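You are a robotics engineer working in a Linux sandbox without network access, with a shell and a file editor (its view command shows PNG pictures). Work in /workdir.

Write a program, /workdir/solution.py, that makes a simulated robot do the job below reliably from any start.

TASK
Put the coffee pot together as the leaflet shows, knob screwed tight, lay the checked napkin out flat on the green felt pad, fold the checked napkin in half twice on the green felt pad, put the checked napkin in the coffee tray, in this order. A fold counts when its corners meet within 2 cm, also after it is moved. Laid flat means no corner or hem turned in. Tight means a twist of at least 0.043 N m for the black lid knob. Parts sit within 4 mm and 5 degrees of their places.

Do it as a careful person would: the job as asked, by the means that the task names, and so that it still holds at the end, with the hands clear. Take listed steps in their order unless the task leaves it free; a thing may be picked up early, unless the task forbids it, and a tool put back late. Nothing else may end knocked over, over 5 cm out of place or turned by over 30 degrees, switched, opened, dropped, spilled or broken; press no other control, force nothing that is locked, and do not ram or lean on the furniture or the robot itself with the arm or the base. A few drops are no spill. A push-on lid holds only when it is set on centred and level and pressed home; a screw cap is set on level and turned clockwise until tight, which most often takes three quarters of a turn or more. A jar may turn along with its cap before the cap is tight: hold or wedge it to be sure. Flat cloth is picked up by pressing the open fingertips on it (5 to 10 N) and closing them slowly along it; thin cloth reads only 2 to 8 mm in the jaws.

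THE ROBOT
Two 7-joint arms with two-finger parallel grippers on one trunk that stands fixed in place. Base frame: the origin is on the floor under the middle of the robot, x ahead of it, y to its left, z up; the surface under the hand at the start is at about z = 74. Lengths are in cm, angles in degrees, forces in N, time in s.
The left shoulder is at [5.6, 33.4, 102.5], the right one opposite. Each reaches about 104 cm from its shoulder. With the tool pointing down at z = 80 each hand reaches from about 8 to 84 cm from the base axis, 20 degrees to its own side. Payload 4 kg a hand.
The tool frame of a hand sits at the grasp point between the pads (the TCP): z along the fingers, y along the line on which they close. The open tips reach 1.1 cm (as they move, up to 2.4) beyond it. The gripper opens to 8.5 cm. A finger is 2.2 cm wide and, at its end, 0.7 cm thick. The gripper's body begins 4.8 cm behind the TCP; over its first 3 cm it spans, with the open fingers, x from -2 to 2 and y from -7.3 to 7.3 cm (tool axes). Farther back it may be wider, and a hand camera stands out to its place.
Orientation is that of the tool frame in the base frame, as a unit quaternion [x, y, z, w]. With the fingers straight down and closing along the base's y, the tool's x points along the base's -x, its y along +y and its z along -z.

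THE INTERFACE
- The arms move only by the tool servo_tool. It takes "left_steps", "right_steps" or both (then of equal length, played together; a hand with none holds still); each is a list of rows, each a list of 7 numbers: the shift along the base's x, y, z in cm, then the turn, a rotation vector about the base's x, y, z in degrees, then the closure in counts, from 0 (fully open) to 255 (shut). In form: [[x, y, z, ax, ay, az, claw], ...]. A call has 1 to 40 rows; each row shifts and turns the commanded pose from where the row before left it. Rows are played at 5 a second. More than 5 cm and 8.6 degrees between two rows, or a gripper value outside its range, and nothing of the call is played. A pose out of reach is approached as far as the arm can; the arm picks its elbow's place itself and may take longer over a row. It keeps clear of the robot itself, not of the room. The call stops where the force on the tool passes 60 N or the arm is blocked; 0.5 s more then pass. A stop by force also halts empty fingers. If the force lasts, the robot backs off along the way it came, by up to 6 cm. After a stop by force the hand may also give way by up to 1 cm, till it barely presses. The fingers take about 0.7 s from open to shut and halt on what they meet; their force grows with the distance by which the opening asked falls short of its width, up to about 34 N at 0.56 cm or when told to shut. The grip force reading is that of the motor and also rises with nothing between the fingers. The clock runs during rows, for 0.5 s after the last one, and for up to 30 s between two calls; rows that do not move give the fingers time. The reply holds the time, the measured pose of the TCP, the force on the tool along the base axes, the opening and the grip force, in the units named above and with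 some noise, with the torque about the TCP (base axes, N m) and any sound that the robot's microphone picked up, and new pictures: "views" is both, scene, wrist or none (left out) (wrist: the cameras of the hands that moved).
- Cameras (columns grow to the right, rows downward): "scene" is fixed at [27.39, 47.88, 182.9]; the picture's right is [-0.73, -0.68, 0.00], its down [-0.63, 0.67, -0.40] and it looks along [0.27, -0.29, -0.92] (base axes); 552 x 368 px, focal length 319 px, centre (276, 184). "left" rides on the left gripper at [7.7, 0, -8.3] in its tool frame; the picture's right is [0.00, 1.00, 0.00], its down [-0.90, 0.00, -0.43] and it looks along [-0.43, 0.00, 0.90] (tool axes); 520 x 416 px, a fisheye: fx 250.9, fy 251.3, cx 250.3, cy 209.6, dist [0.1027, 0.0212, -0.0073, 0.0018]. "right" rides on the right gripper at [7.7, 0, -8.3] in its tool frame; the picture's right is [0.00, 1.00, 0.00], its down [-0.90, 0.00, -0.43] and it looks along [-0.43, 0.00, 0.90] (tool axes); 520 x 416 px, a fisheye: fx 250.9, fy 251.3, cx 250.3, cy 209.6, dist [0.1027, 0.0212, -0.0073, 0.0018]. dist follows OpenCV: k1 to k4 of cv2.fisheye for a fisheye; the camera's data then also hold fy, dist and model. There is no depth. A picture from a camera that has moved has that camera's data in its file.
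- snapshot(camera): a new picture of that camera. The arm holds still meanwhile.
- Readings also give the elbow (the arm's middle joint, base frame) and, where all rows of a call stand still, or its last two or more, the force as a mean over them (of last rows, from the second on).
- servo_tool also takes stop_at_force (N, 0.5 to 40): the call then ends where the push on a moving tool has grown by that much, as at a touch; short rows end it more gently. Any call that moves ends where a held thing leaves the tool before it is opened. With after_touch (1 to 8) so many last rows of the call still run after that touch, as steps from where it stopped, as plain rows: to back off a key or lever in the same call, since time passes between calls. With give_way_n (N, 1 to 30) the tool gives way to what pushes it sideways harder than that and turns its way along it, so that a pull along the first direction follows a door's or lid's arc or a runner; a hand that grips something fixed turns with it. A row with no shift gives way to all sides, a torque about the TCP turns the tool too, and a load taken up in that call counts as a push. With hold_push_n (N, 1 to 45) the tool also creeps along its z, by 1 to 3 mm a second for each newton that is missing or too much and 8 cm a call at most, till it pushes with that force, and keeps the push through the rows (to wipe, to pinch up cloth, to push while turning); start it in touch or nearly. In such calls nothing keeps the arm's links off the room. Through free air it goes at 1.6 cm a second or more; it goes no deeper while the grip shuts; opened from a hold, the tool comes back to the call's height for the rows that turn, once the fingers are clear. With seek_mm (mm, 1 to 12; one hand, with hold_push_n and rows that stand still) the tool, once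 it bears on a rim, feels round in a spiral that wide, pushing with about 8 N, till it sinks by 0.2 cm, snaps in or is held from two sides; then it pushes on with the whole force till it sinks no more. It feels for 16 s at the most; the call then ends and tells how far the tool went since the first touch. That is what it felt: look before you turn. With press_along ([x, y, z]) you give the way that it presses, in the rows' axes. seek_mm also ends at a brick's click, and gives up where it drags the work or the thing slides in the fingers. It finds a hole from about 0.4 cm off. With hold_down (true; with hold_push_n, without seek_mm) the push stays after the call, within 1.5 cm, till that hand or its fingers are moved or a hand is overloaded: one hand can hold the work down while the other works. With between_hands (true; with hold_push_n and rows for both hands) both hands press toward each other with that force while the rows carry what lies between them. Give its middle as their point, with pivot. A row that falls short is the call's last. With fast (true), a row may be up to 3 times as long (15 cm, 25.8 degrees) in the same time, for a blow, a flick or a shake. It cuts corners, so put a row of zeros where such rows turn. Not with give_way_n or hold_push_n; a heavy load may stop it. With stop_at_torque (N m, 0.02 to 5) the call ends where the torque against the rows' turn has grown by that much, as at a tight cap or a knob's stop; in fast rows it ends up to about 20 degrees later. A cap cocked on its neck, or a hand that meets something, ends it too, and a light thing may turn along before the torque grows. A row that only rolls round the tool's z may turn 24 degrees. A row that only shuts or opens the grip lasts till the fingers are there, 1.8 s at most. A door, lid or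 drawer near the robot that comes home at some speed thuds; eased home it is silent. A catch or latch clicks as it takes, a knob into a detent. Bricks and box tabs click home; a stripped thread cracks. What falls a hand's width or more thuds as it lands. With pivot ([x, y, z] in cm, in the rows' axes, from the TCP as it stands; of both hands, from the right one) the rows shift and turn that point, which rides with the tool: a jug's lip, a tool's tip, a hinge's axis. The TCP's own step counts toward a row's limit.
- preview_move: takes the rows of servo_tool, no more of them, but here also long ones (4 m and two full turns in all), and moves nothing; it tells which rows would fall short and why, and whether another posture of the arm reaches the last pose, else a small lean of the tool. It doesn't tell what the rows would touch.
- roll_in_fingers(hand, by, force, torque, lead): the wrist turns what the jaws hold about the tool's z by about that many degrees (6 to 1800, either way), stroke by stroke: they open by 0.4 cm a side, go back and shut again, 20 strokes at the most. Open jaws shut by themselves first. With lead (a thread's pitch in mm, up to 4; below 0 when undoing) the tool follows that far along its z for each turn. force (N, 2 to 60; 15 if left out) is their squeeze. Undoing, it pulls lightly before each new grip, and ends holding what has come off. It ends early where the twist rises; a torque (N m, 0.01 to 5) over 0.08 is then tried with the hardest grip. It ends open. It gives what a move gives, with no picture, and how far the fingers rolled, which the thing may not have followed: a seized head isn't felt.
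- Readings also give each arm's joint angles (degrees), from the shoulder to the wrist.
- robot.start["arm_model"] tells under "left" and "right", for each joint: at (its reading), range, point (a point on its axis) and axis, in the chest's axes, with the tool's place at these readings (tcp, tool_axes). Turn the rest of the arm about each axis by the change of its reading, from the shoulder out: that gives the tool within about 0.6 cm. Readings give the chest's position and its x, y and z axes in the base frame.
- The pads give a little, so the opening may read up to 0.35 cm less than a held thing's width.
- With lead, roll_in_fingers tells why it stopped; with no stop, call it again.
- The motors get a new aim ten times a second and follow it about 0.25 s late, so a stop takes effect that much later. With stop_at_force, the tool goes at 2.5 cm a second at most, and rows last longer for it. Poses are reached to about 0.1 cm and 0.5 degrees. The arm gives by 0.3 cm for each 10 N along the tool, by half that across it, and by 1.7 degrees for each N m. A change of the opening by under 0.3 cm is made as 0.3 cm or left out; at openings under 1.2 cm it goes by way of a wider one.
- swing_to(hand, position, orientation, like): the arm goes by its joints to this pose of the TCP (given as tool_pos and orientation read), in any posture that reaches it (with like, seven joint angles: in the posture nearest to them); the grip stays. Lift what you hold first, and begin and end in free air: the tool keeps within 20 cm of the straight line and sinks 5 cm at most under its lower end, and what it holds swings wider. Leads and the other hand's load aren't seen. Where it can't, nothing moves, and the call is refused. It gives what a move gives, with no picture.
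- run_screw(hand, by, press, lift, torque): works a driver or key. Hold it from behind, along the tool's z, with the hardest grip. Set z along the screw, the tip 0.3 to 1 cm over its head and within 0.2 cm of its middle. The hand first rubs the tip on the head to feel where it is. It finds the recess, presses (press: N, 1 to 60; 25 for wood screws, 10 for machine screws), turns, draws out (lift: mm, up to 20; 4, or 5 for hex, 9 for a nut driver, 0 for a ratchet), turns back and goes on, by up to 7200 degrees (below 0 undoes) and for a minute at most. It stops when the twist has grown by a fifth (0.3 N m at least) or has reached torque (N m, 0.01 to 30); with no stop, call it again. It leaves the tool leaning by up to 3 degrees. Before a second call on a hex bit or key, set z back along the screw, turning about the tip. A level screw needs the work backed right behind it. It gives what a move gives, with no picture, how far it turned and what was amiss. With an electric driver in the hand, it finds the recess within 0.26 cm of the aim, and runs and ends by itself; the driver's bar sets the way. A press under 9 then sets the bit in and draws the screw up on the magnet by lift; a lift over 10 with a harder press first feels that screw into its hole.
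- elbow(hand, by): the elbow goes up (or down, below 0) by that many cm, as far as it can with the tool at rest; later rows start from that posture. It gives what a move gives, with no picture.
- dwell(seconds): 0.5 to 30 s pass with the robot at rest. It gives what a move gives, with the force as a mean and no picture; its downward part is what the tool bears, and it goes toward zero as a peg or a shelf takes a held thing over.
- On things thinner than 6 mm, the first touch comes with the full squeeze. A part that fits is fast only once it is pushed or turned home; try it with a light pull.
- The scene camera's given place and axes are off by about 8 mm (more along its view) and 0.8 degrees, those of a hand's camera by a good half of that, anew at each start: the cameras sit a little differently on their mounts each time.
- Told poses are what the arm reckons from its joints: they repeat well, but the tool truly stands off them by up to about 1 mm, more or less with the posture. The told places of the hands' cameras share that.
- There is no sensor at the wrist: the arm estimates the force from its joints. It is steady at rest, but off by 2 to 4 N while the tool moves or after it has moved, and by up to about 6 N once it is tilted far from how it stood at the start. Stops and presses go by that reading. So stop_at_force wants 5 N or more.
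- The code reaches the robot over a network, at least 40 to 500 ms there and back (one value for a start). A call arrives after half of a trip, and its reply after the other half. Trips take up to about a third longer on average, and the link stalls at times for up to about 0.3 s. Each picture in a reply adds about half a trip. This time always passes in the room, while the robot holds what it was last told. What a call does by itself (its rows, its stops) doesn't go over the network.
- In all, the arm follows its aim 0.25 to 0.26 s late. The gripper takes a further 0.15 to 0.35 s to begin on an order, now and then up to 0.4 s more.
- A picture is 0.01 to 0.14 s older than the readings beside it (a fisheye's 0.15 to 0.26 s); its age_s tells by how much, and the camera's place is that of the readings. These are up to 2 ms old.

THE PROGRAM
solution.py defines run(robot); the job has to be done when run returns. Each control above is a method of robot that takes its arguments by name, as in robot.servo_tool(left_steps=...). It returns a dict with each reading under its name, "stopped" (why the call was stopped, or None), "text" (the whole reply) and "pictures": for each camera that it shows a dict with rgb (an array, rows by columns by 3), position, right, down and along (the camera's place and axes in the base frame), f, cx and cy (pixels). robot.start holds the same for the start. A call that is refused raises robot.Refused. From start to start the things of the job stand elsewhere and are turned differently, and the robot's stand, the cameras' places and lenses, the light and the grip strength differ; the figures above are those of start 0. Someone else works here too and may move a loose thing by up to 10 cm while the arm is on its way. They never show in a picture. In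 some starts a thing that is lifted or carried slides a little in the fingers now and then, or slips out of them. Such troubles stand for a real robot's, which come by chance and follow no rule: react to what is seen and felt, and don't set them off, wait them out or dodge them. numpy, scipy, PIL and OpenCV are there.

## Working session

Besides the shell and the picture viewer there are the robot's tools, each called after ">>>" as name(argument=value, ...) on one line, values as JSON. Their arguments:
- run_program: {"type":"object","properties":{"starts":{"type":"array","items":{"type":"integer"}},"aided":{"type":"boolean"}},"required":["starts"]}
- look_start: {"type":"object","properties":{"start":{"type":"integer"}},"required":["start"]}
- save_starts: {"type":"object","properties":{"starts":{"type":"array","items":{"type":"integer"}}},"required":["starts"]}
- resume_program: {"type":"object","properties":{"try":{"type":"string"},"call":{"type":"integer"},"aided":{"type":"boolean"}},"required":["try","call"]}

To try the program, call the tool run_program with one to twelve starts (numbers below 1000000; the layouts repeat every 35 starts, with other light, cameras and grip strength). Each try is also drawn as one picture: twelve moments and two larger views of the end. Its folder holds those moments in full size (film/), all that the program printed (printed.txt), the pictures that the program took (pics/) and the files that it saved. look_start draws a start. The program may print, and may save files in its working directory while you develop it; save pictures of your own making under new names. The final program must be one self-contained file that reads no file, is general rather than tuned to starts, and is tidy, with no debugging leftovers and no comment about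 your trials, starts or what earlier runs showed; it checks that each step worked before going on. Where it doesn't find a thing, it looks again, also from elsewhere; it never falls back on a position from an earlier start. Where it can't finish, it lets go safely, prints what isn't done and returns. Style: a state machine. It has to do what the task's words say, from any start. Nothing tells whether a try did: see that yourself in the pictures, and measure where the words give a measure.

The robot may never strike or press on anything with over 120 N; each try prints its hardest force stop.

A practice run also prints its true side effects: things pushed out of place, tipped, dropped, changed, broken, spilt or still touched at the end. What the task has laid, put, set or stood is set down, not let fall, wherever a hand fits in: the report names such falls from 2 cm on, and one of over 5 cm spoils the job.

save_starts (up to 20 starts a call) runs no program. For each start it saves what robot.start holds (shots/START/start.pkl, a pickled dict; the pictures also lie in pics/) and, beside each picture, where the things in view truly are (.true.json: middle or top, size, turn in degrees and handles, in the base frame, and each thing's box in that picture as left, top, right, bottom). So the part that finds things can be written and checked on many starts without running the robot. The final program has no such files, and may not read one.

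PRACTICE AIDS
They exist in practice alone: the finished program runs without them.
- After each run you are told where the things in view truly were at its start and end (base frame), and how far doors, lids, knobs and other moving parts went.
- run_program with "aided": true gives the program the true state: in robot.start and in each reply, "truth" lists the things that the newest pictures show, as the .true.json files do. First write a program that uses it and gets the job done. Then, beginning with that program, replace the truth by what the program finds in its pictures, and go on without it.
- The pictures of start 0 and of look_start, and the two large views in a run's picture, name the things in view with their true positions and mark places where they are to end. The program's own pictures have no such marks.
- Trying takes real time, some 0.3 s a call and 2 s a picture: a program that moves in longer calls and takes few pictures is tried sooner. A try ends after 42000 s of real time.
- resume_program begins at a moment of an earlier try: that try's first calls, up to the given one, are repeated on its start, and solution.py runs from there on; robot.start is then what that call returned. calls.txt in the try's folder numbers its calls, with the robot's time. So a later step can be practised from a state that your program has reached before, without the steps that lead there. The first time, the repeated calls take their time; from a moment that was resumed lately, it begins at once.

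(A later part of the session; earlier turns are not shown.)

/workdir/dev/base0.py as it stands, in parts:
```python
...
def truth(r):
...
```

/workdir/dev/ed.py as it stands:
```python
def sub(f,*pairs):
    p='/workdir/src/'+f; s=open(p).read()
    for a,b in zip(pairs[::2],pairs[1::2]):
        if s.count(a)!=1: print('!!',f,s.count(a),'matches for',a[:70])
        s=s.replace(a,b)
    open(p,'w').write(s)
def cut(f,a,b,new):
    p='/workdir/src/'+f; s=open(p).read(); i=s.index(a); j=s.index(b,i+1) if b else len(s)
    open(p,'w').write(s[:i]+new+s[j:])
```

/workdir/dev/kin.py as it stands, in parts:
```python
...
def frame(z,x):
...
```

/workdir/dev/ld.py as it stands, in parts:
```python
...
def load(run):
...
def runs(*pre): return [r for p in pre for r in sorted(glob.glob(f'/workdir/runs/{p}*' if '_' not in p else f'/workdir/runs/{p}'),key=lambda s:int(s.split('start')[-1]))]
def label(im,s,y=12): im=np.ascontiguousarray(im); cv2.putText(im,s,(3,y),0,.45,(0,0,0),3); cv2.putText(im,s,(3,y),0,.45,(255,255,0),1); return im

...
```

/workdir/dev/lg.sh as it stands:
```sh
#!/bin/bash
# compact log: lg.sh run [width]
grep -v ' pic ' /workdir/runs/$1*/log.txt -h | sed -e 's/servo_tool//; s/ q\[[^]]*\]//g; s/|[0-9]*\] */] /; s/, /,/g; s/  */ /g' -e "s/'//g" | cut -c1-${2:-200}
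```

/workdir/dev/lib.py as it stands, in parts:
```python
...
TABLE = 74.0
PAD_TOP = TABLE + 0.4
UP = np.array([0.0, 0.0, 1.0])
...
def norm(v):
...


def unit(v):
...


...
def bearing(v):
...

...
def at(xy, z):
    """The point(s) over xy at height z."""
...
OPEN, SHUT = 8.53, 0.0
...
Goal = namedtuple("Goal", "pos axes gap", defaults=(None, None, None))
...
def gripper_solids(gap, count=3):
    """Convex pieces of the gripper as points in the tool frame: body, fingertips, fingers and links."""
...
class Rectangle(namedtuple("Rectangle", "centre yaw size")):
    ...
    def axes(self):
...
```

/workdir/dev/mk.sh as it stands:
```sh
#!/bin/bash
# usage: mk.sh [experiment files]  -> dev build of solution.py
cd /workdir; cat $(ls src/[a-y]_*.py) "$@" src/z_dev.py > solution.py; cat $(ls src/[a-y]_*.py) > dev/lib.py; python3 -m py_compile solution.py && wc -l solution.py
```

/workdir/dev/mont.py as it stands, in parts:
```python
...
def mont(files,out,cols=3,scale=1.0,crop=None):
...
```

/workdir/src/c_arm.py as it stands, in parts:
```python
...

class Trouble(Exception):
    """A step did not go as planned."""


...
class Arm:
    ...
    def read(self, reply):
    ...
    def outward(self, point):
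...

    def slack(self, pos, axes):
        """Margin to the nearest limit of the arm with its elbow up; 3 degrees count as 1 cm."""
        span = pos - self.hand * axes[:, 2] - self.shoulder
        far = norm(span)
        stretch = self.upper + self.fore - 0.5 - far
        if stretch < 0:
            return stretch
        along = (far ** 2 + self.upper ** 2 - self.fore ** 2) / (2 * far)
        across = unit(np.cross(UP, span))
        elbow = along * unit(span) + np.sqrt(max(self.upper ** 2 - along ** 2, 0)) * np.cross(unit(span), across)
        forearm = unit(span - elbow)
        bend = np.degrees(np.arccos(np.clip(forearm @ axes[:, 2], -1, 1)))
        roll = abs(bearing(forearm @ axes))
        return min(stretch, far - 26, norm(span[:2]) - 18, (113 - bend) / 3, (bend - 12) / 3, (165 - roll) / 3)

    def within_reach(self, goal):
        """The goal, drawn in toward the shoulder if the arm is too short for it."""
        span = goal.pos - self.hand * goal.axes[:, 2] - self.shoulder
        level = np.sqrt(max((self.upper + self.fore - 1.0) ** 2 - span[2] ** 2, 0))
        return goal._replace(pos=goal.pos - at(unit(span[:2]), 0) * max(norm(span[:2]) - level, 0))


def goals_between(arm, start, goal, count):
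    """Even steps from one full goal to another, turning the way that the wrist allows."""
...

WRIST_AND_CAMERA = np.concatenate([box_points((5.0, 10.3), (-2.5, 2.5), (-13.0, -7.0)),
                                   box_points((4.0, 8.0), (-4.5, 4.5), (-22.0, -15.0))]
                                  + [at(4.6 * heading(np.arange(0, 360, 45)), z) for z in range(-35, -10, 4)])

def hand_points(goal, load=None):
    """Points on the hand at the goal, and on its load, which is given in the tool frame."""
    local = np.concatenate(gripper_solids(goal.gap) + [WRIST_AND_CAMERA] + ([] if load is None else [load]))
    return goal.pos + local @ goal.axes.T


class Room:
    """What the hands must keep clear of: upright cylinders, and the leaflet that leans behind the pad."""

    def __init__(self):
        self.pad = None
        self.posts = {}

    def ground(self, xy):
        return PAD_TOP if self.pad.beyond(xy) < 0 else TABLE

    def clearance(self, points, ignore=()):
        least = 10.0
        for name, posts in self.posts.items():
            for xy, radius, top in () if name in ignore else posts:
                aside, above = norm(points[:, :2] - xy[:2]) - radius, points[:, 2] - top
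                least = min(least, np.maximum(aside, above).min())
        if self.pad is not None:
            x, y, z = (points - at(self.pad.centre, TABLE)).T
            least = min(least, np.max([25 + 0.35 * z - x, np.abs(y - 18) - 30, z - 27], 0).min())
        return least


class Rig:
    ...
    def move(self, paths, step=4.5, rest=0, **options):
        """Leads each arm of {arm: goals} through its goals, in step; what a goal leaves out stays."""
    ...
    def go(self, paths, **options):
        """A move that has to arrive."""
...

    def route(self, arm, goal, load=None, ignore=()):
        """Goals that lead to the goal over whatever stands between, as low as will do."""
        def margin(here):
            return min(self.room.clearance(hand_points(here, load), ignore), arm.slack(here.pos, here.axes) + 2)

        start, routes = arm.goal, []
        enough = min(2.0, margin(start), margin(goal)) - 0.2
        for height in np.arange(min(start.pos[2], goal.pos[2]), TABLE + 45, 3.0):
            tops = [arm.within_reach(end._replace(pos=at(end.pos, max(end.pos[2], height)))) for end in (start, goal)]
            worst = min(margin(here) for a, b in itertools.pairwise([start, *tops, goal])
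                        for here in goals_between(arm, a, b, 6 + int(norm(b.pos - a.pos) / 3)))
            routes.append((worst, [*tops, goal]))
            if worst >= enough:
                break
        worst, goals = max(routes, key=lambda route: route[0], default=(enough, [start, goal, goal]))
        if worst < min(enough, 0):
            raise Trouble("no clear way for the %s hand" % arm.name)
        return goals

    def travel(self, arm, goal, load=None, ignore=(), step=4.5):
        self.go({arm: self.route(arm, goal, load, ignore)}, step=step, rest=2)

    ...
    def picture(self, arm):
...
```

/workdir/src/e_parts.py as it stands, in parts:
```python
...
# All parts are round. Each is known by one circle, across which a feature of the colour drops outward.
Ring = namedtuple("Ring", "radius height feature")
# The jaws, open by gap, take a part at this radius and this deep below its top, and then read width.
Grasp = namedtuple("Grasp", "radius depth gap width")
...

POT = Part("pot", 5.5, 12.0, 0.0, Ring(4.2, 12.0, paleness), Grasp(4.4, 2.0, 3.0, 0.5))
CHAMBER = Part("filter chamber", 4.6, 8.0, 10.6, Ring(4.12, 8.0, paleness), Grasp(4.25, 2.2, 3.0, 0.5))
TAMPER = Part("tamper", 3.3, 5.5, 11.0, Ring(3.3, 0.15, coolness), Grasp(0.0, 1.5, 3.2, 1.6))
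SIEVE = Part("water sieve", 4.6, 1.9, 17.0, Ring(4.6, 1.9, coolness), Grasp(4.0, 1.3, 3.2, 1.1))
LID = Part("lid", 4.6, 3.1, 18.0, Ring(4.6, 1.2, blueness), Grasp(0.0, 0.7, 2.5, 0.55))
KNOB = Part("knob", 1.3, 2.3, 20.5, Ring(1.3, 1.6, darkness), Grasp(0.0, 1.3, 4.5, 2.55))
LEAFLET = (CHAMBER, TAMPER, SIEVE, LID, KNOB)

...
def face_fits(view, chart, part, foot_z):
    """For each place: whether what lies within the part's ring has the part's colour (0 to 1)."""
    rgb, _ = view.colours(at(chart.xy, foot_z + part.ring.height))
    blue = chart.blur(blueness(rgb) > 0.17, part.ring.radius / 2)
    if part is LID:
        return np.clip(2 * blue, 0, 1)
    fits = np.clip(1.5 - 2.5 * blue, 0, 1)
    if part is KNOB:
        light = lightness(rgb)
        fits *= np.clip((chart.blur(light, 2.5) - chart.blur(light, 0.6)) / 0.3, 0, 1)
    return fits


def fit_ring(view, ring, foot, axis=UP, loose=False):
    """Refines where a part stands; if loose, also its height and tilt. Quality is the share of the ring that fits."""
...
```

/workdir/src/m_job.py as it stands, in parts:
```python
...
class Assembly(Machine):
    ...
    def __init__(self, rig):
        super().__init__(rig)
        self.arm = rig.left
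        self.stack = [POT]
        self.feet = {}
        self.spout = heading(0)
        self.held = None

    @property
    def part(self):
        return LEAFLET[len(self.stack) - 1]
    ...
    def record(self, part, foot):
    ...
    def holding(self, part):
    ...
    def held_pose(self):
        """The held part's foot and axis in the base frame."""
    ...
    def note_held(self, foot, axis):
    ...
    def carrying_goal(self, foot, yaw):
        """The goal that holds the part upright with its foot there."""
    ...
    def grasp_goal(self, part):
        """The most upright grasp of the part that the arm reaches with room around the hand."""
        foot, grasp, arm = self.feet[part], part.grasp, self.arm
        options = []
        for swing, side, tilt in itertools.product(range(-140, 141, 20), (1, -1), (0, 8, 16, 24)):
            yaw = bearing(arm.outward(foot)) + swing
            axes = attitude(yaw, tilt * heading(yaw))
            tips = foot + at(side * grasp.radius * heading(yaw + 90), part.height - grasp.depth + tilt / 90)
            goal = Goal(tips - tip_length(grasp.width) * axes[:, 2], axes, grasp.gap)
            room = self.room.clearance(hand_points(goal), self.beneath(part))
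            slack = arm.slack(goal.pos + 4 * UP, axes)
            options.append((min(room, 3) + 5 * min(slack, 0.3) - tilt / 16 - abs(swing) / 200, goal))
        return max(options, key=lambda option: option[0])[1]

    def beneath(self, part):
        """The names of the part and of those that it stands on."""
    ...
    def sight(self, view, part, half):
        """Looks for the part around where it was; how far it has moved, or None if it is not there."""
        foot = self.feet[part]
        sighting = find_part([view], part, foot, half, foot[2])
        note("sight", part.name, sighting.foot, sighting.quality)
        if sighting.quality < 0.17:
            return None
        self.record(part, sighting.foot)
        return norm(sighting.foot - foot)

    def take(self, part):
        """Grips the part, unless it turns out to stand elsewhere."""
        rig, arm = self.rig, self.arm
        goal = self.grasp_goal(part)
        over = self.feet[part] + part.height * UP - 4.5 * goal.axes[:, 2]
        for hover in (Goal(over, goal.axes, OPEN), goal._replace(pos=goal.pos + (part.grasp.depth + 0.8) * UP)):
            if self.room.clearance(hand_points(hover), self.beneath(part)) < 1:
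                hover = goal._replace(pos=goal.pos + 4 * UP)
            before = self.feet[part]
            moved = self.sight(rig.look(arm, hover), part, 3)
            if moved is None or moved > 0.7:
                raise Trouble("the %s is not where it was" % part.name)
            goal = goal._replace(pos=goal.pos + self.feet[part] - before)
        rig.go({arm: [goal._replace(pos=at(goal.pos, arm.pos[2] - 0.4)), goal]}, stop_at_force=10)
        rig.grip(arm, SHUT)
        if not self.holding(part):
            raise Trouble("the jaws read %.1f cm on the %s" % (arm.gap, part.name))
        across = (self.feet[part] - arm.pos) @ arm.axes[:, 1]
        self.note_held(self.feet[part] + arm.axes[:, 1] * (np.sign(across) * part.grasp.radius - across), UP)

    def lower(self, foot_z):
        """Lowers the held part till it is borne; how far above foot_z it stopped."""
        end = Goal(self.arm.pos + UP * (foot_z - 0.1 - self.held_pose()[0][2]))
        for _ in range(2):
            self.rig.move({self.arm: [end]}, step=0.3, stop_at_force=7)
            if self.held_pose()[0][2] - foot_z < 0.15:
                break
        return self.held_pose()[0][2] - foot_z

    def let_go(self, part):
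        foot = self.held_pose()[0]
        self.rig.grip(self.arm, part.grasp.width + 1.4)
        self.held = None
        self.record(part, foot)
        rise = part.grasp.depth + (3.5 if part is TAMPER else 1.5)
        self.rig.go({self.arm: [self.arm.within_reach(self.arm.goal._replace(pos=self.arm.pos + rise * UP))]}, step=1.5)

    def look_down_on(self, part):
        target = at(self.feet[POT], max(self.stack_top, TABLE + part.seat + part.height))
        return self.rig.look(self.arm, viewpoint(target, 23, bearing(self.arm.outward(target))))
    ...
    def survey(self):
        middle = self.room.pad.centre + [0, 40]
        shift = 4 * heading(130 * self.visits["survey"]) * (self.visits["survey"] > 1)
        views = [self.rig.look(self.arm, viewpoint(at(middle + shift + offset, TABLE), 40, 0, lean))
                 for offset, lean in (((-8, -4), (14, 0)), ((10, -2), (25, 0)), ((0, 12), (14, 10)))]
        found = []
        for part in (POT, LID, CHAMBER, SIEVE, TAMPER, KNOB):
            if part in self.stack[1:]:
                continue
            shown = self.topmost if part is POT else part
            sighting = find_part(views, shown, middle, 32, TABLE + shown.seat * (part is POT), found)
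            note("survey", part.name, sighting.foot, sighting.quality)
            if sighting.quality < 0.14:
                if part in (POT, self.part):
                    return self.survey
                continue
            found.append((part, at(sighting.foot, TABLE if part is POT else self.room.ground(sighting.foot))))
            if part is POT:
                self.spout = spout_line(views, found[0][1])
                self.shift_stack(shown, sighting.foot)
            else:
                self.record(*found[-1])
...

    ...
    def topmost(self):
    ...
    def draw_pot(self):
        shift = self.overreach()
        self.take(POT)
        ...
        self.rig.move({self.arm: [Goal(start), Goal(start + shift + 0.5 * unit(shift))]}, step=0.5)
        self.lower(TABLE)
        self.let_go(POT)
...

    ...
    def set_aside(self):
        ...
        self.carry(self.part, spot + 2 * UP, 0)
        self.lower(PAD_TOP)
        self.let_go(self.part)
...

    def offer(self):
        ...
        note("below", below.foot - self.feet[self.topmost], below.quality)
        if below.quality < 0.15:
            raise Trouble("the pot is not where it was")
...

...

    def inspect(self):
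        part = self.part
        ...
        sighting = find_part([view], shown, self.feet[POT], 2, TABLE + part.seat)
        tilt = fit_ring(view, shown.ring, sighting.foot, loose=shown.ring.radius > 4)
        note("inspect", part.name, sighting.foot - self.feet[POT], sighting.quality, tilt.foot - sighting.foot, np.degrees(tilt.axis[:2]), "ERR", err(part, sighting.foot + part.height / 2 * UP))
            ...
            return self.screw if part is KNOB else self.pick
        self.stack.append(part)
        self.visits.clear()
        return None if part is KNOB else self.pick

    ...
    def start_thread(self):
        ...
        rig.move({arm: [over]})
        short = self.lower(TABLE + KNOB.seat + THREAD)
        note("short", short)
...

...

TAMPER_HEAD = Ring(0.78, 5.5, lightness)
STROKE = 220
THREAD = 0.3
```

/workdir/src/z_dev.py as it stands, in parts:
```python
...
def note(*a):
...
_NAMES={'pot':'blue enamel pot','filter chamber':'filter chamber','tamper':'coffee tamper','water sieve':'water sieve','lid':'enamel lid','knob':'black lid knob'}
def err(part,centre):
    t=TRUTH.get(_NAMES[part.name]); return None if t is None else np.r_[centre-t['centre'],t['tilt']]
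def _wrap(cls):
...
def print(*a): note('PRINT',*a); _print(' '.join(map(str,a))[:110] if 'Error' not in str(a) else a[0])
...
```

>>> run_program(starts=[0,2,13], aided=true)

```text
start 0: the program ran to its end; ended at 144 s after 83 calls; force stops 0; side effects: dp filter is still touched; picture: runs/020_start0/film.png
truly, at the start (base frame, cm): blue enamel pot middle [68.5, 41.0, 80.0], turned 4.0 degrees; filter chamber middle [67.9, 66.3, 78.0], turned -10.0 degrees; coffee tamper middle [57.4, 54.8, 76.7], turned -101.0 degrees; water sieve middle [46.2, 59.4, 74.9], turned 87.0 degrees; enamel lid middle [40.1, 39.5, 75.5], turned -43.0 degrees; black lid knob middle [46.9, 68.3, 75.1], turned 116.0 degrees; checked napkin middle [49.2, -12.9, 75.8], its own corners [[43.3, -4.1, 74.1], [40.6, -12.7, 74.6], [50.3, -15.0, 79.6], [51.6, -5.1, 74.1]], 20% lying open; green felt pad top [58.0, 15.3, 74.4], turned -90.0 degrees; coffee tray top [84.9, -15.4, 74.5], turned -112.0 degrees
truly, at the end (base frame, cm): blue enamel pot middle [70.3, 41.0, 80.0], turned -2.0 degrees; filter chamber middle [70.5, 40.5, 90.2], turned -32.0 degrees; coffee tamper middle [57.4, 54.8, 76.7], turned -101.0 degrees; water sieve middle [46.2, 59.4, 74.9], turned 87.0 degrees; enamel lid middle [40.1, 39.5, 75.5], turned -43.0 degrees; black lid knob middle [46.9, 68.3, 75.1], turned 116.0 degrees; checked napkin middle [49.2, -12.9, 75.8], its own corners [[43.3, -4.1, 74.1], [40.6, -12.7, 74.6], [50.3, -15.0, 79.6], [51.6, -5.1, 74.1]], 20% lying open; green felt pad top [58.0, 15.3, 74.4], turned -90.0 degrees; coffee tray top [84.9, -15.4, 74.5], turned -112.0 degrees; leaflet middle [90.6, 41.9, 87.3], turned -91.0 degrees
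Not done: putting the coffee pot together

start 2: the program ran to its end; ended at 405 s after 231 calls; force stops 0; side effects: none; picture: runs/020_start2/film.png
truly, at the start (base frame, cm): blue enamel pot middle [73.8, 36.0, 80.0], turned 4.0 degrees; filter chamber middle [73.4, 59.9, 78.0], turned 114.0 degrees; coffee tamper middle [58.1, 40.0, 76.7], turned -81.0 degrees; water sieve middle [55.2, 61.4, 74.9], turned -57.0 degrees; enamel lid middle [46.5, 34.7, 75.5], turned 156.0 degrees; black lid knob middle [70.5, 48.4, 75.1], turned -158.0 degrees; checked napkin middle [56.4, -25.2, 75.9], its own corners [[50.4, -14.8, 74.1], [46.7, -23.6, 74.9], [62.7, -26.1, 75.9], [57.3, -21.1, 74.4]], 20% lying open; green felt pad top [63.0, 10.3, 74.4], turned -90.0 degrees; coffee tray top [82.4, -24.2, 74.5], turned -65.0 degrees; coffee tray middle [82.4, -24.2, 75.5], turned -65.0 degrees
truly, at the end (base frame, cm): blue enamel pot middle [71.8, 35.5, 80.0], turned 4.0 degrees; filter chamber middle [72.1, 35.4, 88.6], turned 115.0 degrees; water sieve middle [72.1, 35.2, 91.9], turned -85.0 degrees; enamel lid middle [72.0, 35.1, 93.5], turned 164.0 degrees; black lid knob middle [70.5, 48.4, 75.1], turned -158.0 degrees; checked napkin middle [56.4, -25.2, 75.9], its own corners [[50.4, -14.8, 74.1], [46.7, -23.6, 74.9], [62.7, -26.1, 75.9], [57.3, -21.1, 74.4]], 20% lying open; green felt pad top [63.0, 10.3, 74.4], turned -90.0 degrees; coffee tray top [82.4, -24.2, 74.5], turned -65.0 degrees; leaflet middle [98.7, 30.8, 87.3], turned -90.0 degrees
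Not done: putting the coffee pot together

start 13: the program ran to its end; ended at 288 s after 140 calls; force stops 0; side effects: none; picture: runs/020_start13/film.png
truly, at the start (base frame, cm): blue enamel pot middle [63.7, 44.4, 80.0], turned -17.0 degrees; filter chamber middle [73.7, 63.9, 78.0], turned 22.0 degrees; coffee tamper middle [54.6, 68.2, 76.7], turned -154.0 degrees; water sieve middle [44.7, 54.9, 74.9], turned -95.0 degrees; enamel lid middle [43.6, 42.0, 75.5], turned 95.0 degrees; black lid knob middle [55.3, 58.0, 75.1], turned 154.0 degrees; checked napkin middle [51.6, -18.9, 75.7], its own corners [[46.5, -10.7, 74.1], [41.6, -17.0, 75.5], [56.3, -21.3, 74.1], [54.8, -14.6, 74.1]], 24% lying open; green felt pad top [58.0, 15.3, 74.4], turned -90.0 degrees; coffee tray top [74.3, -21.2, 74.5], turned -93.0 degrees
truly, at the end (base frame, cm): blue enamel pot middle [71.6, 28.5, 79.3], turned 63.0 degrees; filter chamber middle [79.8, 24.7, 78.7], turned -111.0 degrees; coffee tamper middle [85.3, 24.1, 76.1], turned -150.0 degrees; water sieve middle [44.7, 54.9, 74.9], turned -95.0 degrees; enamel lid middle [43.6, 42.0, 75.5], turned 95.0 degrees; black lid knob middle [55.3, 58.0, 75.1], turned 154.0 degrees; checked napkin middle [51.6, -18.9, 75.7], its own corners [[46.5, -10.7, 74.1], [41.6, -17.0, 75.5], [56.3, -21.3, 74.1], [54.8, -14.6, 74.1]], 24% lying open; green felt pad top [58.0, 15.3, 74.4], turned -90.0 degrees; coffee tray top [74.3, -21.2, 74.5], turned -93.0 degrees; coffee tray middle [74.3, -21.2, 75.5], turned -93.0 degrees
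pick: the tamper is not where it was
pick: the tamper is not where it was
pick: the tamper is not where it was
pick: the tamper is not where it was
pick: the tamper is not where it was
pick: the tamper is not where it was
Not done: putting the coffee pot together
```

```bash
cd /workdir; for s in 0 2 13; do dev/lg.sh 020_start$s 170 | grep -v '] #' | grep -v '] s[ui][rg]' ; done
```

```text
[0] STATE begin 1
[15] STATE seek_pad 1
[18] STATE calibrate_camera 1
[35] STATE calibrate_camera 2
[48] STATE begin 1
[48] STATE survey 1
[57] STATE measure_pot 1
[61] STATE pick 1
[72] STATE offer 1
[76] below [-0.03 -0.01 -0. ] 0.56
[76] held [-0.41 1.33 1.18] [ 3.99 -5.33] 0.88 ERR [0.03 0.93 1.19 0. ] nominal [ 0.16 -0.03 0.04 0. ]
[76] STATE seat 1
[82] short 2.35
[83] STATE offer 2
[86] below [ 1.81 -0.09 -0. ] 0.52
[86] STATE offer 3
[88] below [-0.03 0.05 -0. ] 0.59
[88] held [ 0.33 -0.7 -0.67] [-3.16 2.6 ] 0.98 ERR [0.05 0.49 0.35 6. ] nominal [-0.06 1.01 1.02 6. ]
[88] STATE seat 2
[94] short 1.56
[95] STATE offer 4
[97] below [-0.02 0.01 0. ] 0.59
[97] held [ 0.06 -0.03 0.06] [-0.08 0.1 ] 0.98 ERR [0.16 0.52 0.44 3. ] nominal [0.1 0.54 0.38 3. ]
[97] STATE seat 3
[104] short 1.61
[105] STATE offer 5
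[107] below [-0.03 0. 0. ] 0.60
[107] held [-0.07 0.05 0.06] [ 0.46 -0.56] 0.98 ERR [0.18 0.53 0.4 3. ] nominal [0.22 0.52 0.34 3. ]
[107] STATE seat 4
[113] short 1.68
[114] STATE offer 6
[116] below [-0. 0.02 -0. ] 0.59
[116] held [-0.04 -0.07 -0.04] [0.32 0.4 ] 0.98 ERR [0.15 0.51 0.41 3. ] nominal [0.17 0.56 0.45 3. ]
[116] STATE seat 5
[123] short 1.31
[124] STATE offer 7
[126] below [-0.03 0.02 -0. ] 0.60
[126] held [ 0.02 -0.07 0.22] [-0.36 -0.09] 1.00 ERR [0.1 0.43 0.37 2. ] nominal [0.11 0.51 0.14 2. ]
[126] STATE seat 6
[133] short 1.55
[134] STATE offer 8
[136] below [-0.02 -0.01 0. ] 0.61
[136] held [0.03 0.1 0.1 ] [ 0.13 -0.38] 1.00 ERR [0.19 0.52 0.41 3. ] nominal [0.15 0.45 0.31 3. ]
[136] STATE seat 7
[143] short 1.64
[144] STATE offer 9
[144] PRINT Not done: putting the coffee pot together
[144] end
[0] STATE begin 1
[16] STATE seek_pad 1
[19] STATE calibrate_camera 1
[38] STATE calibrate_camera 2
[51] STATE begin 1
[51] STATE survey 1
[61] STATE measure_pot 1
[66] STATE draw_pot 1
[83] STATE measure_pot 2
[85] STATE pick 1
[98] STATE offer 1
[102] below [-0.04 0. -0. ] 0.52
[102] held [ 0.34 -0.84 0.49] [-0.94 3.47] 0.98 ERR [ 0.25 -0.57 0.56 0. ] nominal [-0.03 0.03 0.08 0. ]
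[102] STATE seat 1
[110] short 1.65
[111] STATE offer 2
[113] below [-0.02 0.01 -0. ] 0.53
[113] held [-0.29 0.32 -0.21] [ 1.06 -1.07] 0.95 ERR [ 0.11 -0.33 0.29 3. ] nominal [ 0.32 -0.58 0.51 3. ]
[113] STATE seat 2
[121] short 0.39
[124] STATE inspect 1
[126] inspect filter chamber [-0.1 0.16 10.6 ] 0.61 [0.02 0.09 0.14] [-0.13 -0.73] ERR [-0.02 0.03 0. 0. ]
[126] STATE pick 1
[141] STATE offer 1
[147] below [-0.02 0.01 0. ] 0.57
[147] held [-0.14 0.06 -0.18] [7.05 1.6 ] 0.89 ERR [ 0.19 0.11 -0.19 1. ] nominal [-0.01 -0.02 0.01 1. ]
[147] STATE seat 1
[158] short 0.12
[162] STATE inspect 1
[164] inspect tamper [-0.18 -0.07 11. ] 0.87 [0. 0. 0.] [ 0. -0.] ERR [-0.1 -0. 0.05 0. ]
[164] STATE pick 1
[177] STATE offer 1
[182] below [-0.04 -0. 0. ] 0.57
[182] held [-0.14 0.11 -0.05] [0.91 0.14] 0.89 ERR [ 0.03 0.09 -0.05 1. ] nominal [ 0.16 -0.03 0.01 1. ]
[182] STATE seat 1
[190] short 0.96
[191] STATE offer 2
[193] below [ 0.03 -0.15 0. ] 0.62
[193] held [ 0.02 -0.01 0.03] [0.73 0.03] 0.89 ERR [ 0.07 0.12 -0.01 1. ] nominal [ 0.04 0.13 -0.04 1. ]
[193] STATE seat 2
[200] short 0.10
[202] STATE inspect 1
[205] inspect water sieve [-0.1 -0.2 17. ] 0.74 [-0.01 0.02 0.13] [ 0.47 -1.09] ERR [-0.01 -0.03 0.05 0. ]
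[205] STATE pick 1
[217] STATE offer 1
[221] below [0.01 0.05 0. ] 0.63
[221] held [-0.01 0.02 -0.02] [2.84 0.55] 1.00 ERR [0.07 0.01 0.01 0. ] nominal [ 0. -0.02 0.03 0. ]
[221] STATE seat 1
[228] short 0.05
[231] STATE inspect 1
[234] inspect lid [-0.22 -0.1 18. ] 0.68 [ 0.06 -0. 0.26] [-8.65 0.42] ERR [-0.04 -0.03 0.05 0. ]
[234] STATE pick 2
[244] STATE offer 2
[247] below [-0.02 0.19 0. ] 0.64
[247] held [-0.01 0. 0.01] [3.13 0.51] 1.00 ERR [0.07 0.06 0.01 0. ] nominal [-0. 0.04 0. 0. ]
[247] STATE seat 2
[253] short 0.03
[255] STATE inspect 2
[258] inspect lid [-0.21 -0.29 18. ] 0.67 [0.04 0.02 0.22] [-6.56 -3.12] ERR [-0.13 -0.12 0.05 0. ]
[258] STATE pick 3
[268] STATE offer 3
[271] below [-0.06 0.04 0. ] 0.61
[271] held [-0. 0. -0.] [2.91 0.67] 1.00 ERR [ 0.08 0.05 -0.02 0. ] nominal [-0. 0.03 -0.02 0. ]
[271] STATE seat 3
[277] short 0.12
[280] STATE inspect 3
[282] inspect lid [-0.13 -0.48 18. ] 0.64 [0.03 0.03 0.23] [-4.65 -3.53] ERR [-0.05 -0.11 0.05 0. ]
[282] STATE pick 4
[292] STATE offer 4
[295] below [-0.02 -0.03 0. ] 0.63
[295] held [-0.03 -0.01 -0.01] [3.14 0.59] 1.00 ERR [ 0.08 -0.01 -0.01 0. ] nominal [ 0.02 -0.01 0. 0. ]
[295] STATE seat 4
[301] short 0.12
[304] STATE inspect 4
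[306] inspect lid [-0.16 -0.41 18. ] 0.65 [0.03 0.03 0.22] [-5.07 -3.01] ERR [-0.08 -0.04 0.05 0. ]
[306] STATE pick 5
[316] STATE offer 5
[319] below [-0.05 0.03 0. ] 0.62
[319] held [ 0.02 0.03 -0. ] [3.38 0.53] 1.00 ERR [0.08 0.02 0.05 0. ] nominal [-0.03 -0.02 0.06 0. ]
[319] STATE seat 5
[325] short -0.01
[328] STATE inspect 5
[330] inspect lid [-0.2 -0.52 18. ] 0.67 [0.03 0.02 0.18] [-5.19 -2.95] ERR [-0.11 -0.05 0.05 0. ]
[330] STATE pick 6
[341] STATE offer 6
[344] below [-0.07 -0.03 0. ] 0.60
[344] held [-0.04 -0.01 0. ] [3.07 0.63] 1.00 ERR [ 0.01 0.03 -0.01 0. ] nominal [-0.04 0.02 -0.01 0. ]
[344] STATE seat 6
[349] short 0.04
[352] STATE inspect 6
[354] inspect lid [-0.04 -0.47 18. ] 0.64 [-0.01 0.03 0.18] [ 0.44 -3.55] ERR [-0.05 -0.1 0.05 0. ]
[354] STATE pick 7
[365] STATE offer 7
[368] below [ 0.04 -0.04 0. ] 0.62
[368] held [-0.03 -0.01 0. ] [2.99 0.63] 1.00 ERR [ 0.07 0.02 -0.02 0. ] nominal [ 0.02 0.01 -0.02 0. ]
[368] STATE seat 7
[374] short 0.07
[378] STATE inspect 7
[380] inspect lid [-0.12 0.07 18. ] 0.65 [-0.01 0.08 0.21] [ 1.63 -10.71] ERR [-0.03 0.04 0.05 0. ]
[380] STATE pick 8
[391] STATE offer 8
[393] below [0. 0.19 0. ] 0.66
[393] held [0.02 0.02 0.03] [3.25 0.59] 1.00 ERR [0.11 0.07 0.04 0. ] nominal [0.01 0.04 0.01 0. ]
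[393] STATE seat 8
[399] short 0.09
[402] STATE inspect 8
[404] inspect lid [-0.24 -0.45 18. ] 0.67 [0.05 0.02 0.22] [-6.53 -2.8 ] ERR [-0.05 -0.08 0.05 0. ]
[404] STATE pick 9
[404] PRINT Not done: putting the coffee pot together
[404] end
[0] STATE begin 1
[16] STATE seek_pad 1
[20] STATE calibrate_camera 1
[39] STATE calibrate_camera 2
[53] STATE begin 1
[53] STATE survey 1
[64] STATE measure_pot 1
[69] STATE pick 1
[83] STATE offer 1
[87] below [-0.06 0.09 0. ] 0.54
[87] held [ 0.75 -1.25 1.02] [-2.23 3.37] 0.95 ERR [ 0.64 -0.99 0.97 0. ] nominal [ 0.04 0.03 -0.03 0. ]
[87] STATE seat 1
[95] short 2.24
[96] STATE offer 2
[98] below [0.01 0.09 0. ] 0.55
[98] held [-0.82 0.86 -0.63] [ 2.93 -1.82] 0.98 ERR [ 0.06 -0.37 0.31 4. ] nominal [ 0.68 -1.11 0.94 4. ]
[98] STATE seat 2
[106] short 0.29
[110] STATE inspect 1
[112] inspect filter chamber [-0.04 0.2 10.6 ] 0.67 [-0.06 -0.33 0.27] [0.51 2.61] ERR [-0.02 -0.06 0. 0. ]
[112] STATE pick 1
[125] STATE offer 1
[130] below [0.03 0.04 0. ] 0.65
[130] held [-0.05 -0.05 -0.1 ] [7.3 0.37] 0.96 ERR [ 0.25 -0.19 -0.16 0. ] nominal [-0.05 -0.15 -0.04 0. ]
[130] STATE seat 1
[141] short -0.04
[145] STATE inspect 1
[147] inspect tamper [-0.43 0.08 11. ] 0.80 [-0. -0. 0.] [ 0. -0.] ERR [-0.01 -0.08 0.05 0. ]
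[147] STATE pick 2
[154] PRINT pick: the tamper is not where it was
[154] STATE recover 1
[158] STATE survey 1
[167] STATE survey 2
[178] STATE survey 3
[188] STATE pick 3
[194] PRINT pick: the tamper is not where it was
[194] STATE recover 2
[198] STATE survey 4
[206] STATE pick 4
[213] PRINT pick: the tamper is not where it was
[213] STATE recover 3
[217] STATE survey 5
[227] STATE pick 5
[233] PRINT pick: the tamper is not where it was
[233] STATE recover 4
[238] STATE survey 6
[248] STATE pick 6
[254] PRINT pick: the tamper is not where it was
[254] STATE recover 5
[258] STATE survey 7
[266] STATE pick 7
[273] PRINT pick: the tamper is not where it was
[273] STATE recover 6
[277] STATE survey 8
[287] STATE survey 9
[287] PRINT Not done: putting the coffee pot together
[287] end
```

```bash
cd /workdir/dev; python3 - <<'E'
from ld import *
V=load(runs('020')[2]); last=None
for v in V:
    t=v.truth.get('blue enamel pot'); c=(t['centre'],t['tilt']) if t else None
    if c!=last: print(v.i,v.call,v.tag[:40],c); last=c
W=load(runs('020')[1])
mont([label(v.rgb,v.tag[:20]) for v in [v for v in V if v.tag.startswith('offer')][::2]+[v for v in W if 'inspect' in v.tag][3:4]+[v for v in V if 'take' in v.tag][4:5]],'/tmp/m.png',4,.9)
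E
./lg.sh 020_start13 150 | awk '/^\[14[5-9]|^\[1[5-7]/' | head -n 30
```

```text
0 4 look<seek_pad<run<run ([63.7, 44.4, 80.0], 0)
15 49 look<look_down_on<inspect<run ([63.7, 44.5, 80.0], 0)
47 132 look<take<pick<run ([71.6, 28.5, 79.3], 95)
[16] #2 swing_to |r [48.05,-36.02,108.02] F[0.1,1.0,-0.5] T-0.11 g8.53 
[16] STATE seek_pad 1
[145] #64 |l [62.89,44.28,96.04] F[0.2,-0.3,-1.1] T0.33 g3.05 
[145] STATE inspect 1
[147] #65 |l [58.64,43.23,105.56] F[0.3,1.1,0.3] T0.03 g8.48 
[147] inspect tamper [-0.43 0.08 11. ] 0.80 [-0. -0. 0.] [ 0. -0.] ERR [-0.01 -0.08 0.05 0. ]
[147] STATE pick 2
[150] #67 |l [63.45,44.24,95.04] F[1.2,-1.5,3.1] T-0.06 g8.48 
[150] sight tamper [63.47 44.27 85. ] 0.26
[154] #69 |l [63.56,44.34,93.69] F[0.8,-0.5,1.1] T-0.06 g3.16 
[154] sight tamper [63.48 44.08 85. ] 0.16
[154] PRINT pick: the tamper is not where it was
[154] STATE recover 1
[156] #71 |l [63.56,44.34,93.72] F[0.8,-0.5,0.9] T-0.05 g4.64 
[158] #72 |l [63.51,44.38,101.67] F[1.2,-0.5,0.9] T0.05 g4.64 
[158] STATE survey 1
[161] #73 |l [44.47,51.12,104.13] F[0.8,-0.4,-0.3] T0.16 g8.48 
[164] #75 |l [56.91,53.13,102.44] F[-1.5,1.2,-0.3] T0.21 g8.48 
[167] #77 |l [52.48,61.87,103.63] F[0.2,-1.5,0.1] T0.12 g8.48 
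[167] survey pot [63.94 44.09 84.6 ] 0.62
[167] survey lid [43.66 41.89 74. ] 0.77
[167] survey water sieve [44.63 54.77 74. ] 0.85
[167] survey tamper [38.95 83.5 74. ] 0.10
[167] STATE survey 2
[172] #79 |l [43.77,47.18,104.1] F[0.8,-0.3,-1.1] T0.1 g8.48 
[175] #81 |l [56.22,49.21,102.5] F[-0.1,-0.8,-0.9] T0.17 g8.48 
[178] #83 |l [51.8,57.95,103.56] F[0.6,-2.2,0.1] T0.29 g8.48 
[178] survey pot [63.94 44.13 84.6 ] 0.64
[178] survey lid [43.61 41.88 74. ] 0.76
[178] survey water sieve [44.58 54.77 74. ] 0.85
```

View /tmp/m.png

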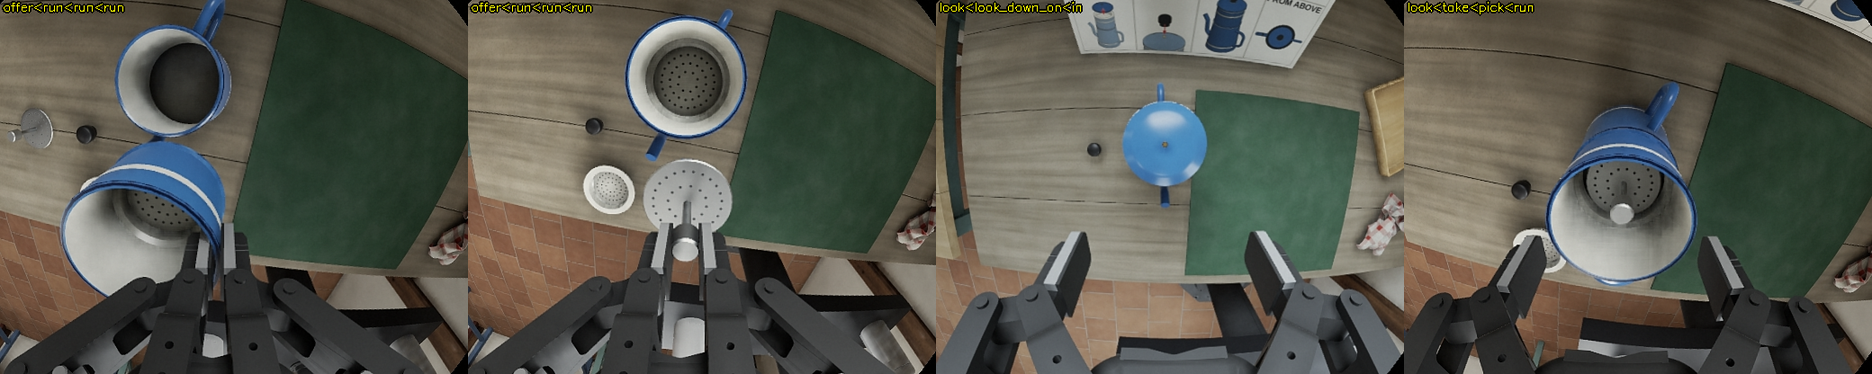

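```bash
cd /workdir/dev; ./lg.sh 020_start13 150 | awk '/^\[2[5-8][0-9]/' | head -n 32
```

```text
[254] #121 |l [32.75,40.12,84.06] F[1.9,-1.0,0.6] T0.07 g8.53 
[254] sight tamper [31.86 37.16 74. ] 0.05
[254] PRINT pick: the tamper is not where it was
[254] STATE recover 5
[256] #123 |l [32.76,40.13,84.07] F[2.1,-1.0,0.6] T0.07 g8.53 
[258] #124 |l [32.78,40.14,91.99] F[1.6,-1.7,0.0] T-0.03 g8.53 
[258] STATE survey 7
[260] #125 |l [40.53,50.46,104.15] F[-0.2,-1.4,-0.4] T0.22 g8.53 
[263] #127 |l [52.93,52.42,102.45] F[-1.0,-0.8,0.4] T0.05 g8.53 
[266] #129 |l [48.56,61.15,103.6] F[0.4,-2.0,0.9] T0.27 g8.53 
[266] survey pot [63.91 44.14 84.6 ] 0.61
[266] survey lid [43.66 41.94 74. ] 0.76
[266] survey water sieve [44.62 54.83 74. ] 0.85
[266] survey tamper [89.24 38.53 74. ] 0.19
[266] survey knob [55.39 57.92 74. ] 0.46
[266] STATE pick 7
[273] #131 |l [88.3,38.45,84.49] F[-0.4,0.0,-0.3] T0.37 g3.16 
[273] sight tamper [88.98 38.61 74. ] 0.10
[273] PRINT pick: the tamper is not where it was
[273] STATE recover 6
[275] #133 |l [88.29,38.48,84.49] F[-0.5,-0.1,-0.4] T0.38 g4.64 
[277] #134 |l [88.26,38.48,92.51] F[0.6,1.4,-0.1] T0.07 g4.64 
[277] STATE survey 8
[281] #135 |l [47.54,48.59,104.04] F[1.1,-0.7,-0.6] T0.09 g8.53 
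[284] #137 |l [59.96,50.58,102.46] F[-0.8,-0.2,0.3] T0.07 g8.53 
[287] #139 |l [55.57,59.24,103.64] F[1.3,-0.1,-0.2] T0.15 g8.53 
[287] survey pot [41.37 30.81 84.6 ] 0.06
[287] STATE survey 9
[287] PRINT Not done: putting the coffee pot together
[287] end
```

```bash
cd /workdir/dev; cat ../runs/020*/log.txt | grep '] sight' | sed 's/.*sight //; s/\[.*\]//' | sort | awk '{k=$1; v[k]=v[k]" "$NF} END{for(k in v)print k,v[k]}'; python3 - <<'E'
from ed import *
cut('c_arm.py','    def slack(self','    def within_reach','''    def forearm(self, goal):
        """Where elbow and wrist are at the goal, with the elbow up."""
        wrist = goal.pos - self.hand * goal.axes[:, 2]
        span = wrist - self.shoulder
        along = (norm(span) ** 2 + self.upper ** 2 - self.fore ** 2) / (2 * norm(span))
        lift = np.cross(unit(span), unit(np.cross(UP, span)))
        return self.shoulder + along * unit(span) + np.sqrt(max(self.upper ** 2 - along ** 2, 0)) * lift, wrist

    def slack(self, goal):
        """Margin to the arm's nearest limit; 3 degrees count as 1 cm."""
        elbow, wrist = self.forearm(goal)
        span = wrist - self.shoulder
        forearm = unit(wrist - elbow) @ goal.axes
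        bend, roll = np.degrees(np.arccos(np.clip(forearm[2], -1, 1))), abs(bearing(forearm))
        return min(self.upper + self.fore - 0.5 - norm(span), norm(span) - 26, norm(span[:2]) - 18,
                   (113 - bend) / 3, (bend - 12) / 3, (165 - roll) / 3)

    def outline(self, goal, load=None):
        """Points on forearm and hand at the goal, and on the load, which is given in the tool frame."""
        local = np.concatenate(gripper_solids(goal.gap) + [WRIST_AND_CAMERA] + ([] if load is None else [load]))
        forearm = np.linspace(*self.forearm(goal), 7)[:, None] + 4.5 * np.r_[np.eye(3), -np.eye(3)]
        return np.r_[goal.pos + local @ goal.axes.T, forearm.reshape(-1, 3)]

''')
cut('c_arm.py','def hand_points','class Room','')
s=open('../src/c_arm.py').read(); a=s.index('WRIST_AND_CAMERA = '); b=s.index('class Room'); blk=s[a:b]
open('../src/c_arm.py','w').write((s[:a]+s[b:]).replace('class Trouble',blk+'class Trouble'))
cut('c_arm.py','    def route(self','    def travel','''    def route(self, arm, goal, load=None, ignore=()):
        """Goals that lead up, across and down to the goal, as low as what stands between allows."""
        def margin(here):
            return min(self.room.clearance(arm.outline(here, load), ignore), arm.slack(here) + 2, 2.0)

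        def worst(start, end):
            return min(map(margin, goals_between(arm, start, end, 5 + int(norm(end.pos - start.pos) / 3))))

        start = arm.goal
        if margin(goal) > 0.3 and arm.slack(goal) > -0.6:
            for height in min(start.pos[2], goal.pos[2]) + np.arange(0, 40, 3.0):
                first, second = (arm.within_reach(end._replace(pos=at(end.pos, max(end.pos[2], height))))
                                 for end in (start, goal))
                if (worst(first, second) > max(min(margin(start), margin(goal)) - 0.3, 0.3)
                        and worst(start, first) > min(margin(start) - 0.3, 0.5) and worst(second, goal) > 0.3):
                    return [first, second, goal]
        raise Trouble("no clear way for the %s hand" % arm.name)

''')
sub('e_parts.py','''Ring = namedtuple("Ring", "radius height feature")''','''# A sighting counts from the quality least on.
Ring = namedtuple("Ring", "radius height feature least")''',"12.0, paleness","12.0, paleness, 0.2","8.0, paleness","8.0, paleness, 0.15","0.15, coolness","0.15, coolness, 0.3","1.9, coolness","1.9, coolness, 0.3","1.2, blueness), Grasp(0.0, 0.7","1.2, blueness, 0.22), Grasp(0.0, 0.55","1.6, darkness","1.6, darkness, 0.17",
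"LEAFLET = (","TAMPER_HEAD = Ring(0.78, 5.5, lightness, 0.3)\nLEAFLET = (")
sub('m_job.py',"TAMPER_HEAD = Ring(0.78, 5.5, lightness)\n","",
"self.room.clearance(hand_points(goal), self.beneath(part))\n            slack = arm.slack(goal.pos + 4 * UP, axes)","self.room.clearance(arm.outline(goal), self.beneath(part))\n            slack = arm.slack(goal._replace(pos=goal.pos + 4 * UP))",
"sighting.quality < 0.17","sighting.quality < part.ring.least","sighting.quality < 0.14","sighting.quality < shown.ring.least","below.quality < 0.15","below.quality < self.topmost.ring.least")
cut('m_job.py','    def take(self','    def let_go','''    def take(self, part):
        """Grips the part, unless a look on the way shows that it stands elsewhere."""
        rig, arm = self.rig, self.arm
        goal = self.grasp_goal(part)
        grip = goal.pos - self.feet[part]
        on_table = self.feet[part][2] < TABLE + 1
        hovers = [Goal(part.height * UP - 4.5 * goal.axes[:, 2], goal.axes, OPEN),
                  goal._replace(pos=grip + (part.grasp.depth + 0.8) * UP)]
        for hover in hovers:
            hover = arm.within_reach(hover._replace(pos=self.feet[part] + hover.pos))
            if hover.gap == OPEN and (not on_table or self.room.clearance(arm.outline(hover), [part.name]) < 1.5):
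                continue
            rig.travel(arm, hover if on_table else hover._replace(pos=hover.pos + 2.5 * UP))
            moved = self.sight(rig.picture(arm), part, 3) if on_table else 0
            if moved is None or moved > 0.7:
                raise Trouble("the %s is not where it was" % part.name)
        goal = goal._replace(pos=self.feet[part] + grip)
        rig.go({arm: [goal._replace(pos=at(goal.pos, arm.pos[2] - 0.4)), goal]}, stop_at_force=10)
        rig.grip(arm, SHUT)
        if not self.holding(part):
            raise Trouble("the jaws read %.1f cm on the %s" % (arm.gap, part.name))
        across = (self.feet[part] - arm.pos) @ arm.axes[:, 1]
        self.note_held(self.feet[part] + arm.axes[:, 1] * (np.sign(across) * part.grasp.radius - across), UP)
        self.as_gripped = rig.picture(arm)
        fit = fit_ring(self.as_gripped, part.ring, self.held_pose()[0])
        note("gripped", part.name, arm.gap, "nominal", err(part, self.held_pose()[0] + part.height / 2 * UP, arm), "fit", err(part, fit.foot + part.height / 2 * UP, arm), fit.quality, "side", np.sign(across))

    def lower(self, *feet):
        """Lowers the held part's foot through these places till it is borne; how far short it stopped."""
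        arm = self.arm
        grip = arm.pos - self.held_pose()[0]
        for _ in range(2):
            ahead = [foot for foot in feet[:-1] if foot[2] < self.held_pose()[0][2]] + [feet[-1]]
            self.rig.move({arm: [Goal(foot + grip) for foot in ahead]}, step=0.3, stop_at_force=7)
            if self.held_pose()[0][2] - feet[-1][2] < 0.15:
                break
        return self.held_pose()[0][2] - feet[-1][2]

''')
sub('m_job.py',"self.lower(TABLE)","self.lower(at(self.held_pose()[0], TABLE))","self.lower(PAD_TOP)","self.lower(spot)","self.lower(TABLE + KNOB.seat + THREAD)","self.lower(at(lid, TABLE + KNOB.seat + THREAD))",
"        self.held = None\n\n    @property","        self.held = None\n        self.as_gripped = None\n\n    @property")
cut('m_job.py','''        if part is KNOB:
            return self.start_thread''','    def inspect','''        self.record(self.topmost, below.foot if self.topmost is not POT else (below.foot + self.feet[POT]) / 2)
        note("held", part.name, self.arm.gap, "nominal", err(part, self.held_pose()[0] + part.height / 2 * UP, self.arm))
        return self.start_thread if part is KNOB else self.seat

    def seat(self):
        """Enters the mouth below at its middle, and comes to rest on the pot's axis."""
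        part, arm = self.part, self.arm
        mouth = at(self.feet[self.topmost], self.stack_top)
        over = self.carrying_goal(mouth + 0.7 * UP, bearing(arm.outward(mouth)))
        self.rig.go({arm: [over]}, step=2, rest=1)
        short = self.lower(mouth + 0.3 * UP, mouth - 0.3 * UP, at(self.feet[POT], TABLE + part.seat + 0.2),
                           at(self.feet[POT], TABLE + part.seat))
        note("short", short)
        if short > 0.45:
            self.rig.go({arm: [over]}, step=1)
            return self.offer
        self.let_go(part)
        return self.inspect

''')
cut('m_job.py','        tilt = fit_ring(view, shown','        self.stack.append(part)\n        self.visits','''        note("inspect", part.name, sighting.foot - self.feet[POT], sighting.quality, "ERR", err(part, sighting.foot + part.height / 2 * UP))
        if sighting.quality < shown.ring.least:
            return self.survey
        self.record(part, sighting.foot)
        if norm((sighting.foot - self.feet[POT])[:2]) > 0.35:
            return self.screw if part is KNOB else self.pick
''')
sub('z_dev.py',"def err(part,centre):","def err(part,centre,arm=None):","np.r_[centre-t['centre'],","np.r_[(centre-t['centre'])@(np.eye(3) if arm is None else arm.axes),")
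E
./mk.sh
```

```text
water  0.64 0.84
tamper  0.05 0.05 0.07 0.09 0.10 0.16 0.26 0.57 0.64 0.64 0.68
lid  0.37 0.40 0.40 0.41 0.42 0.44 0.46 0.52 0.53 0.53 0.54 0.55 0.56 0.59 0.68 0.80
pot  0.41 0.61 0.63 0.65 0.66 0.67
filter  0.41 0.41 0.43 0.47 0.49 0.55
1077 solution.py
```

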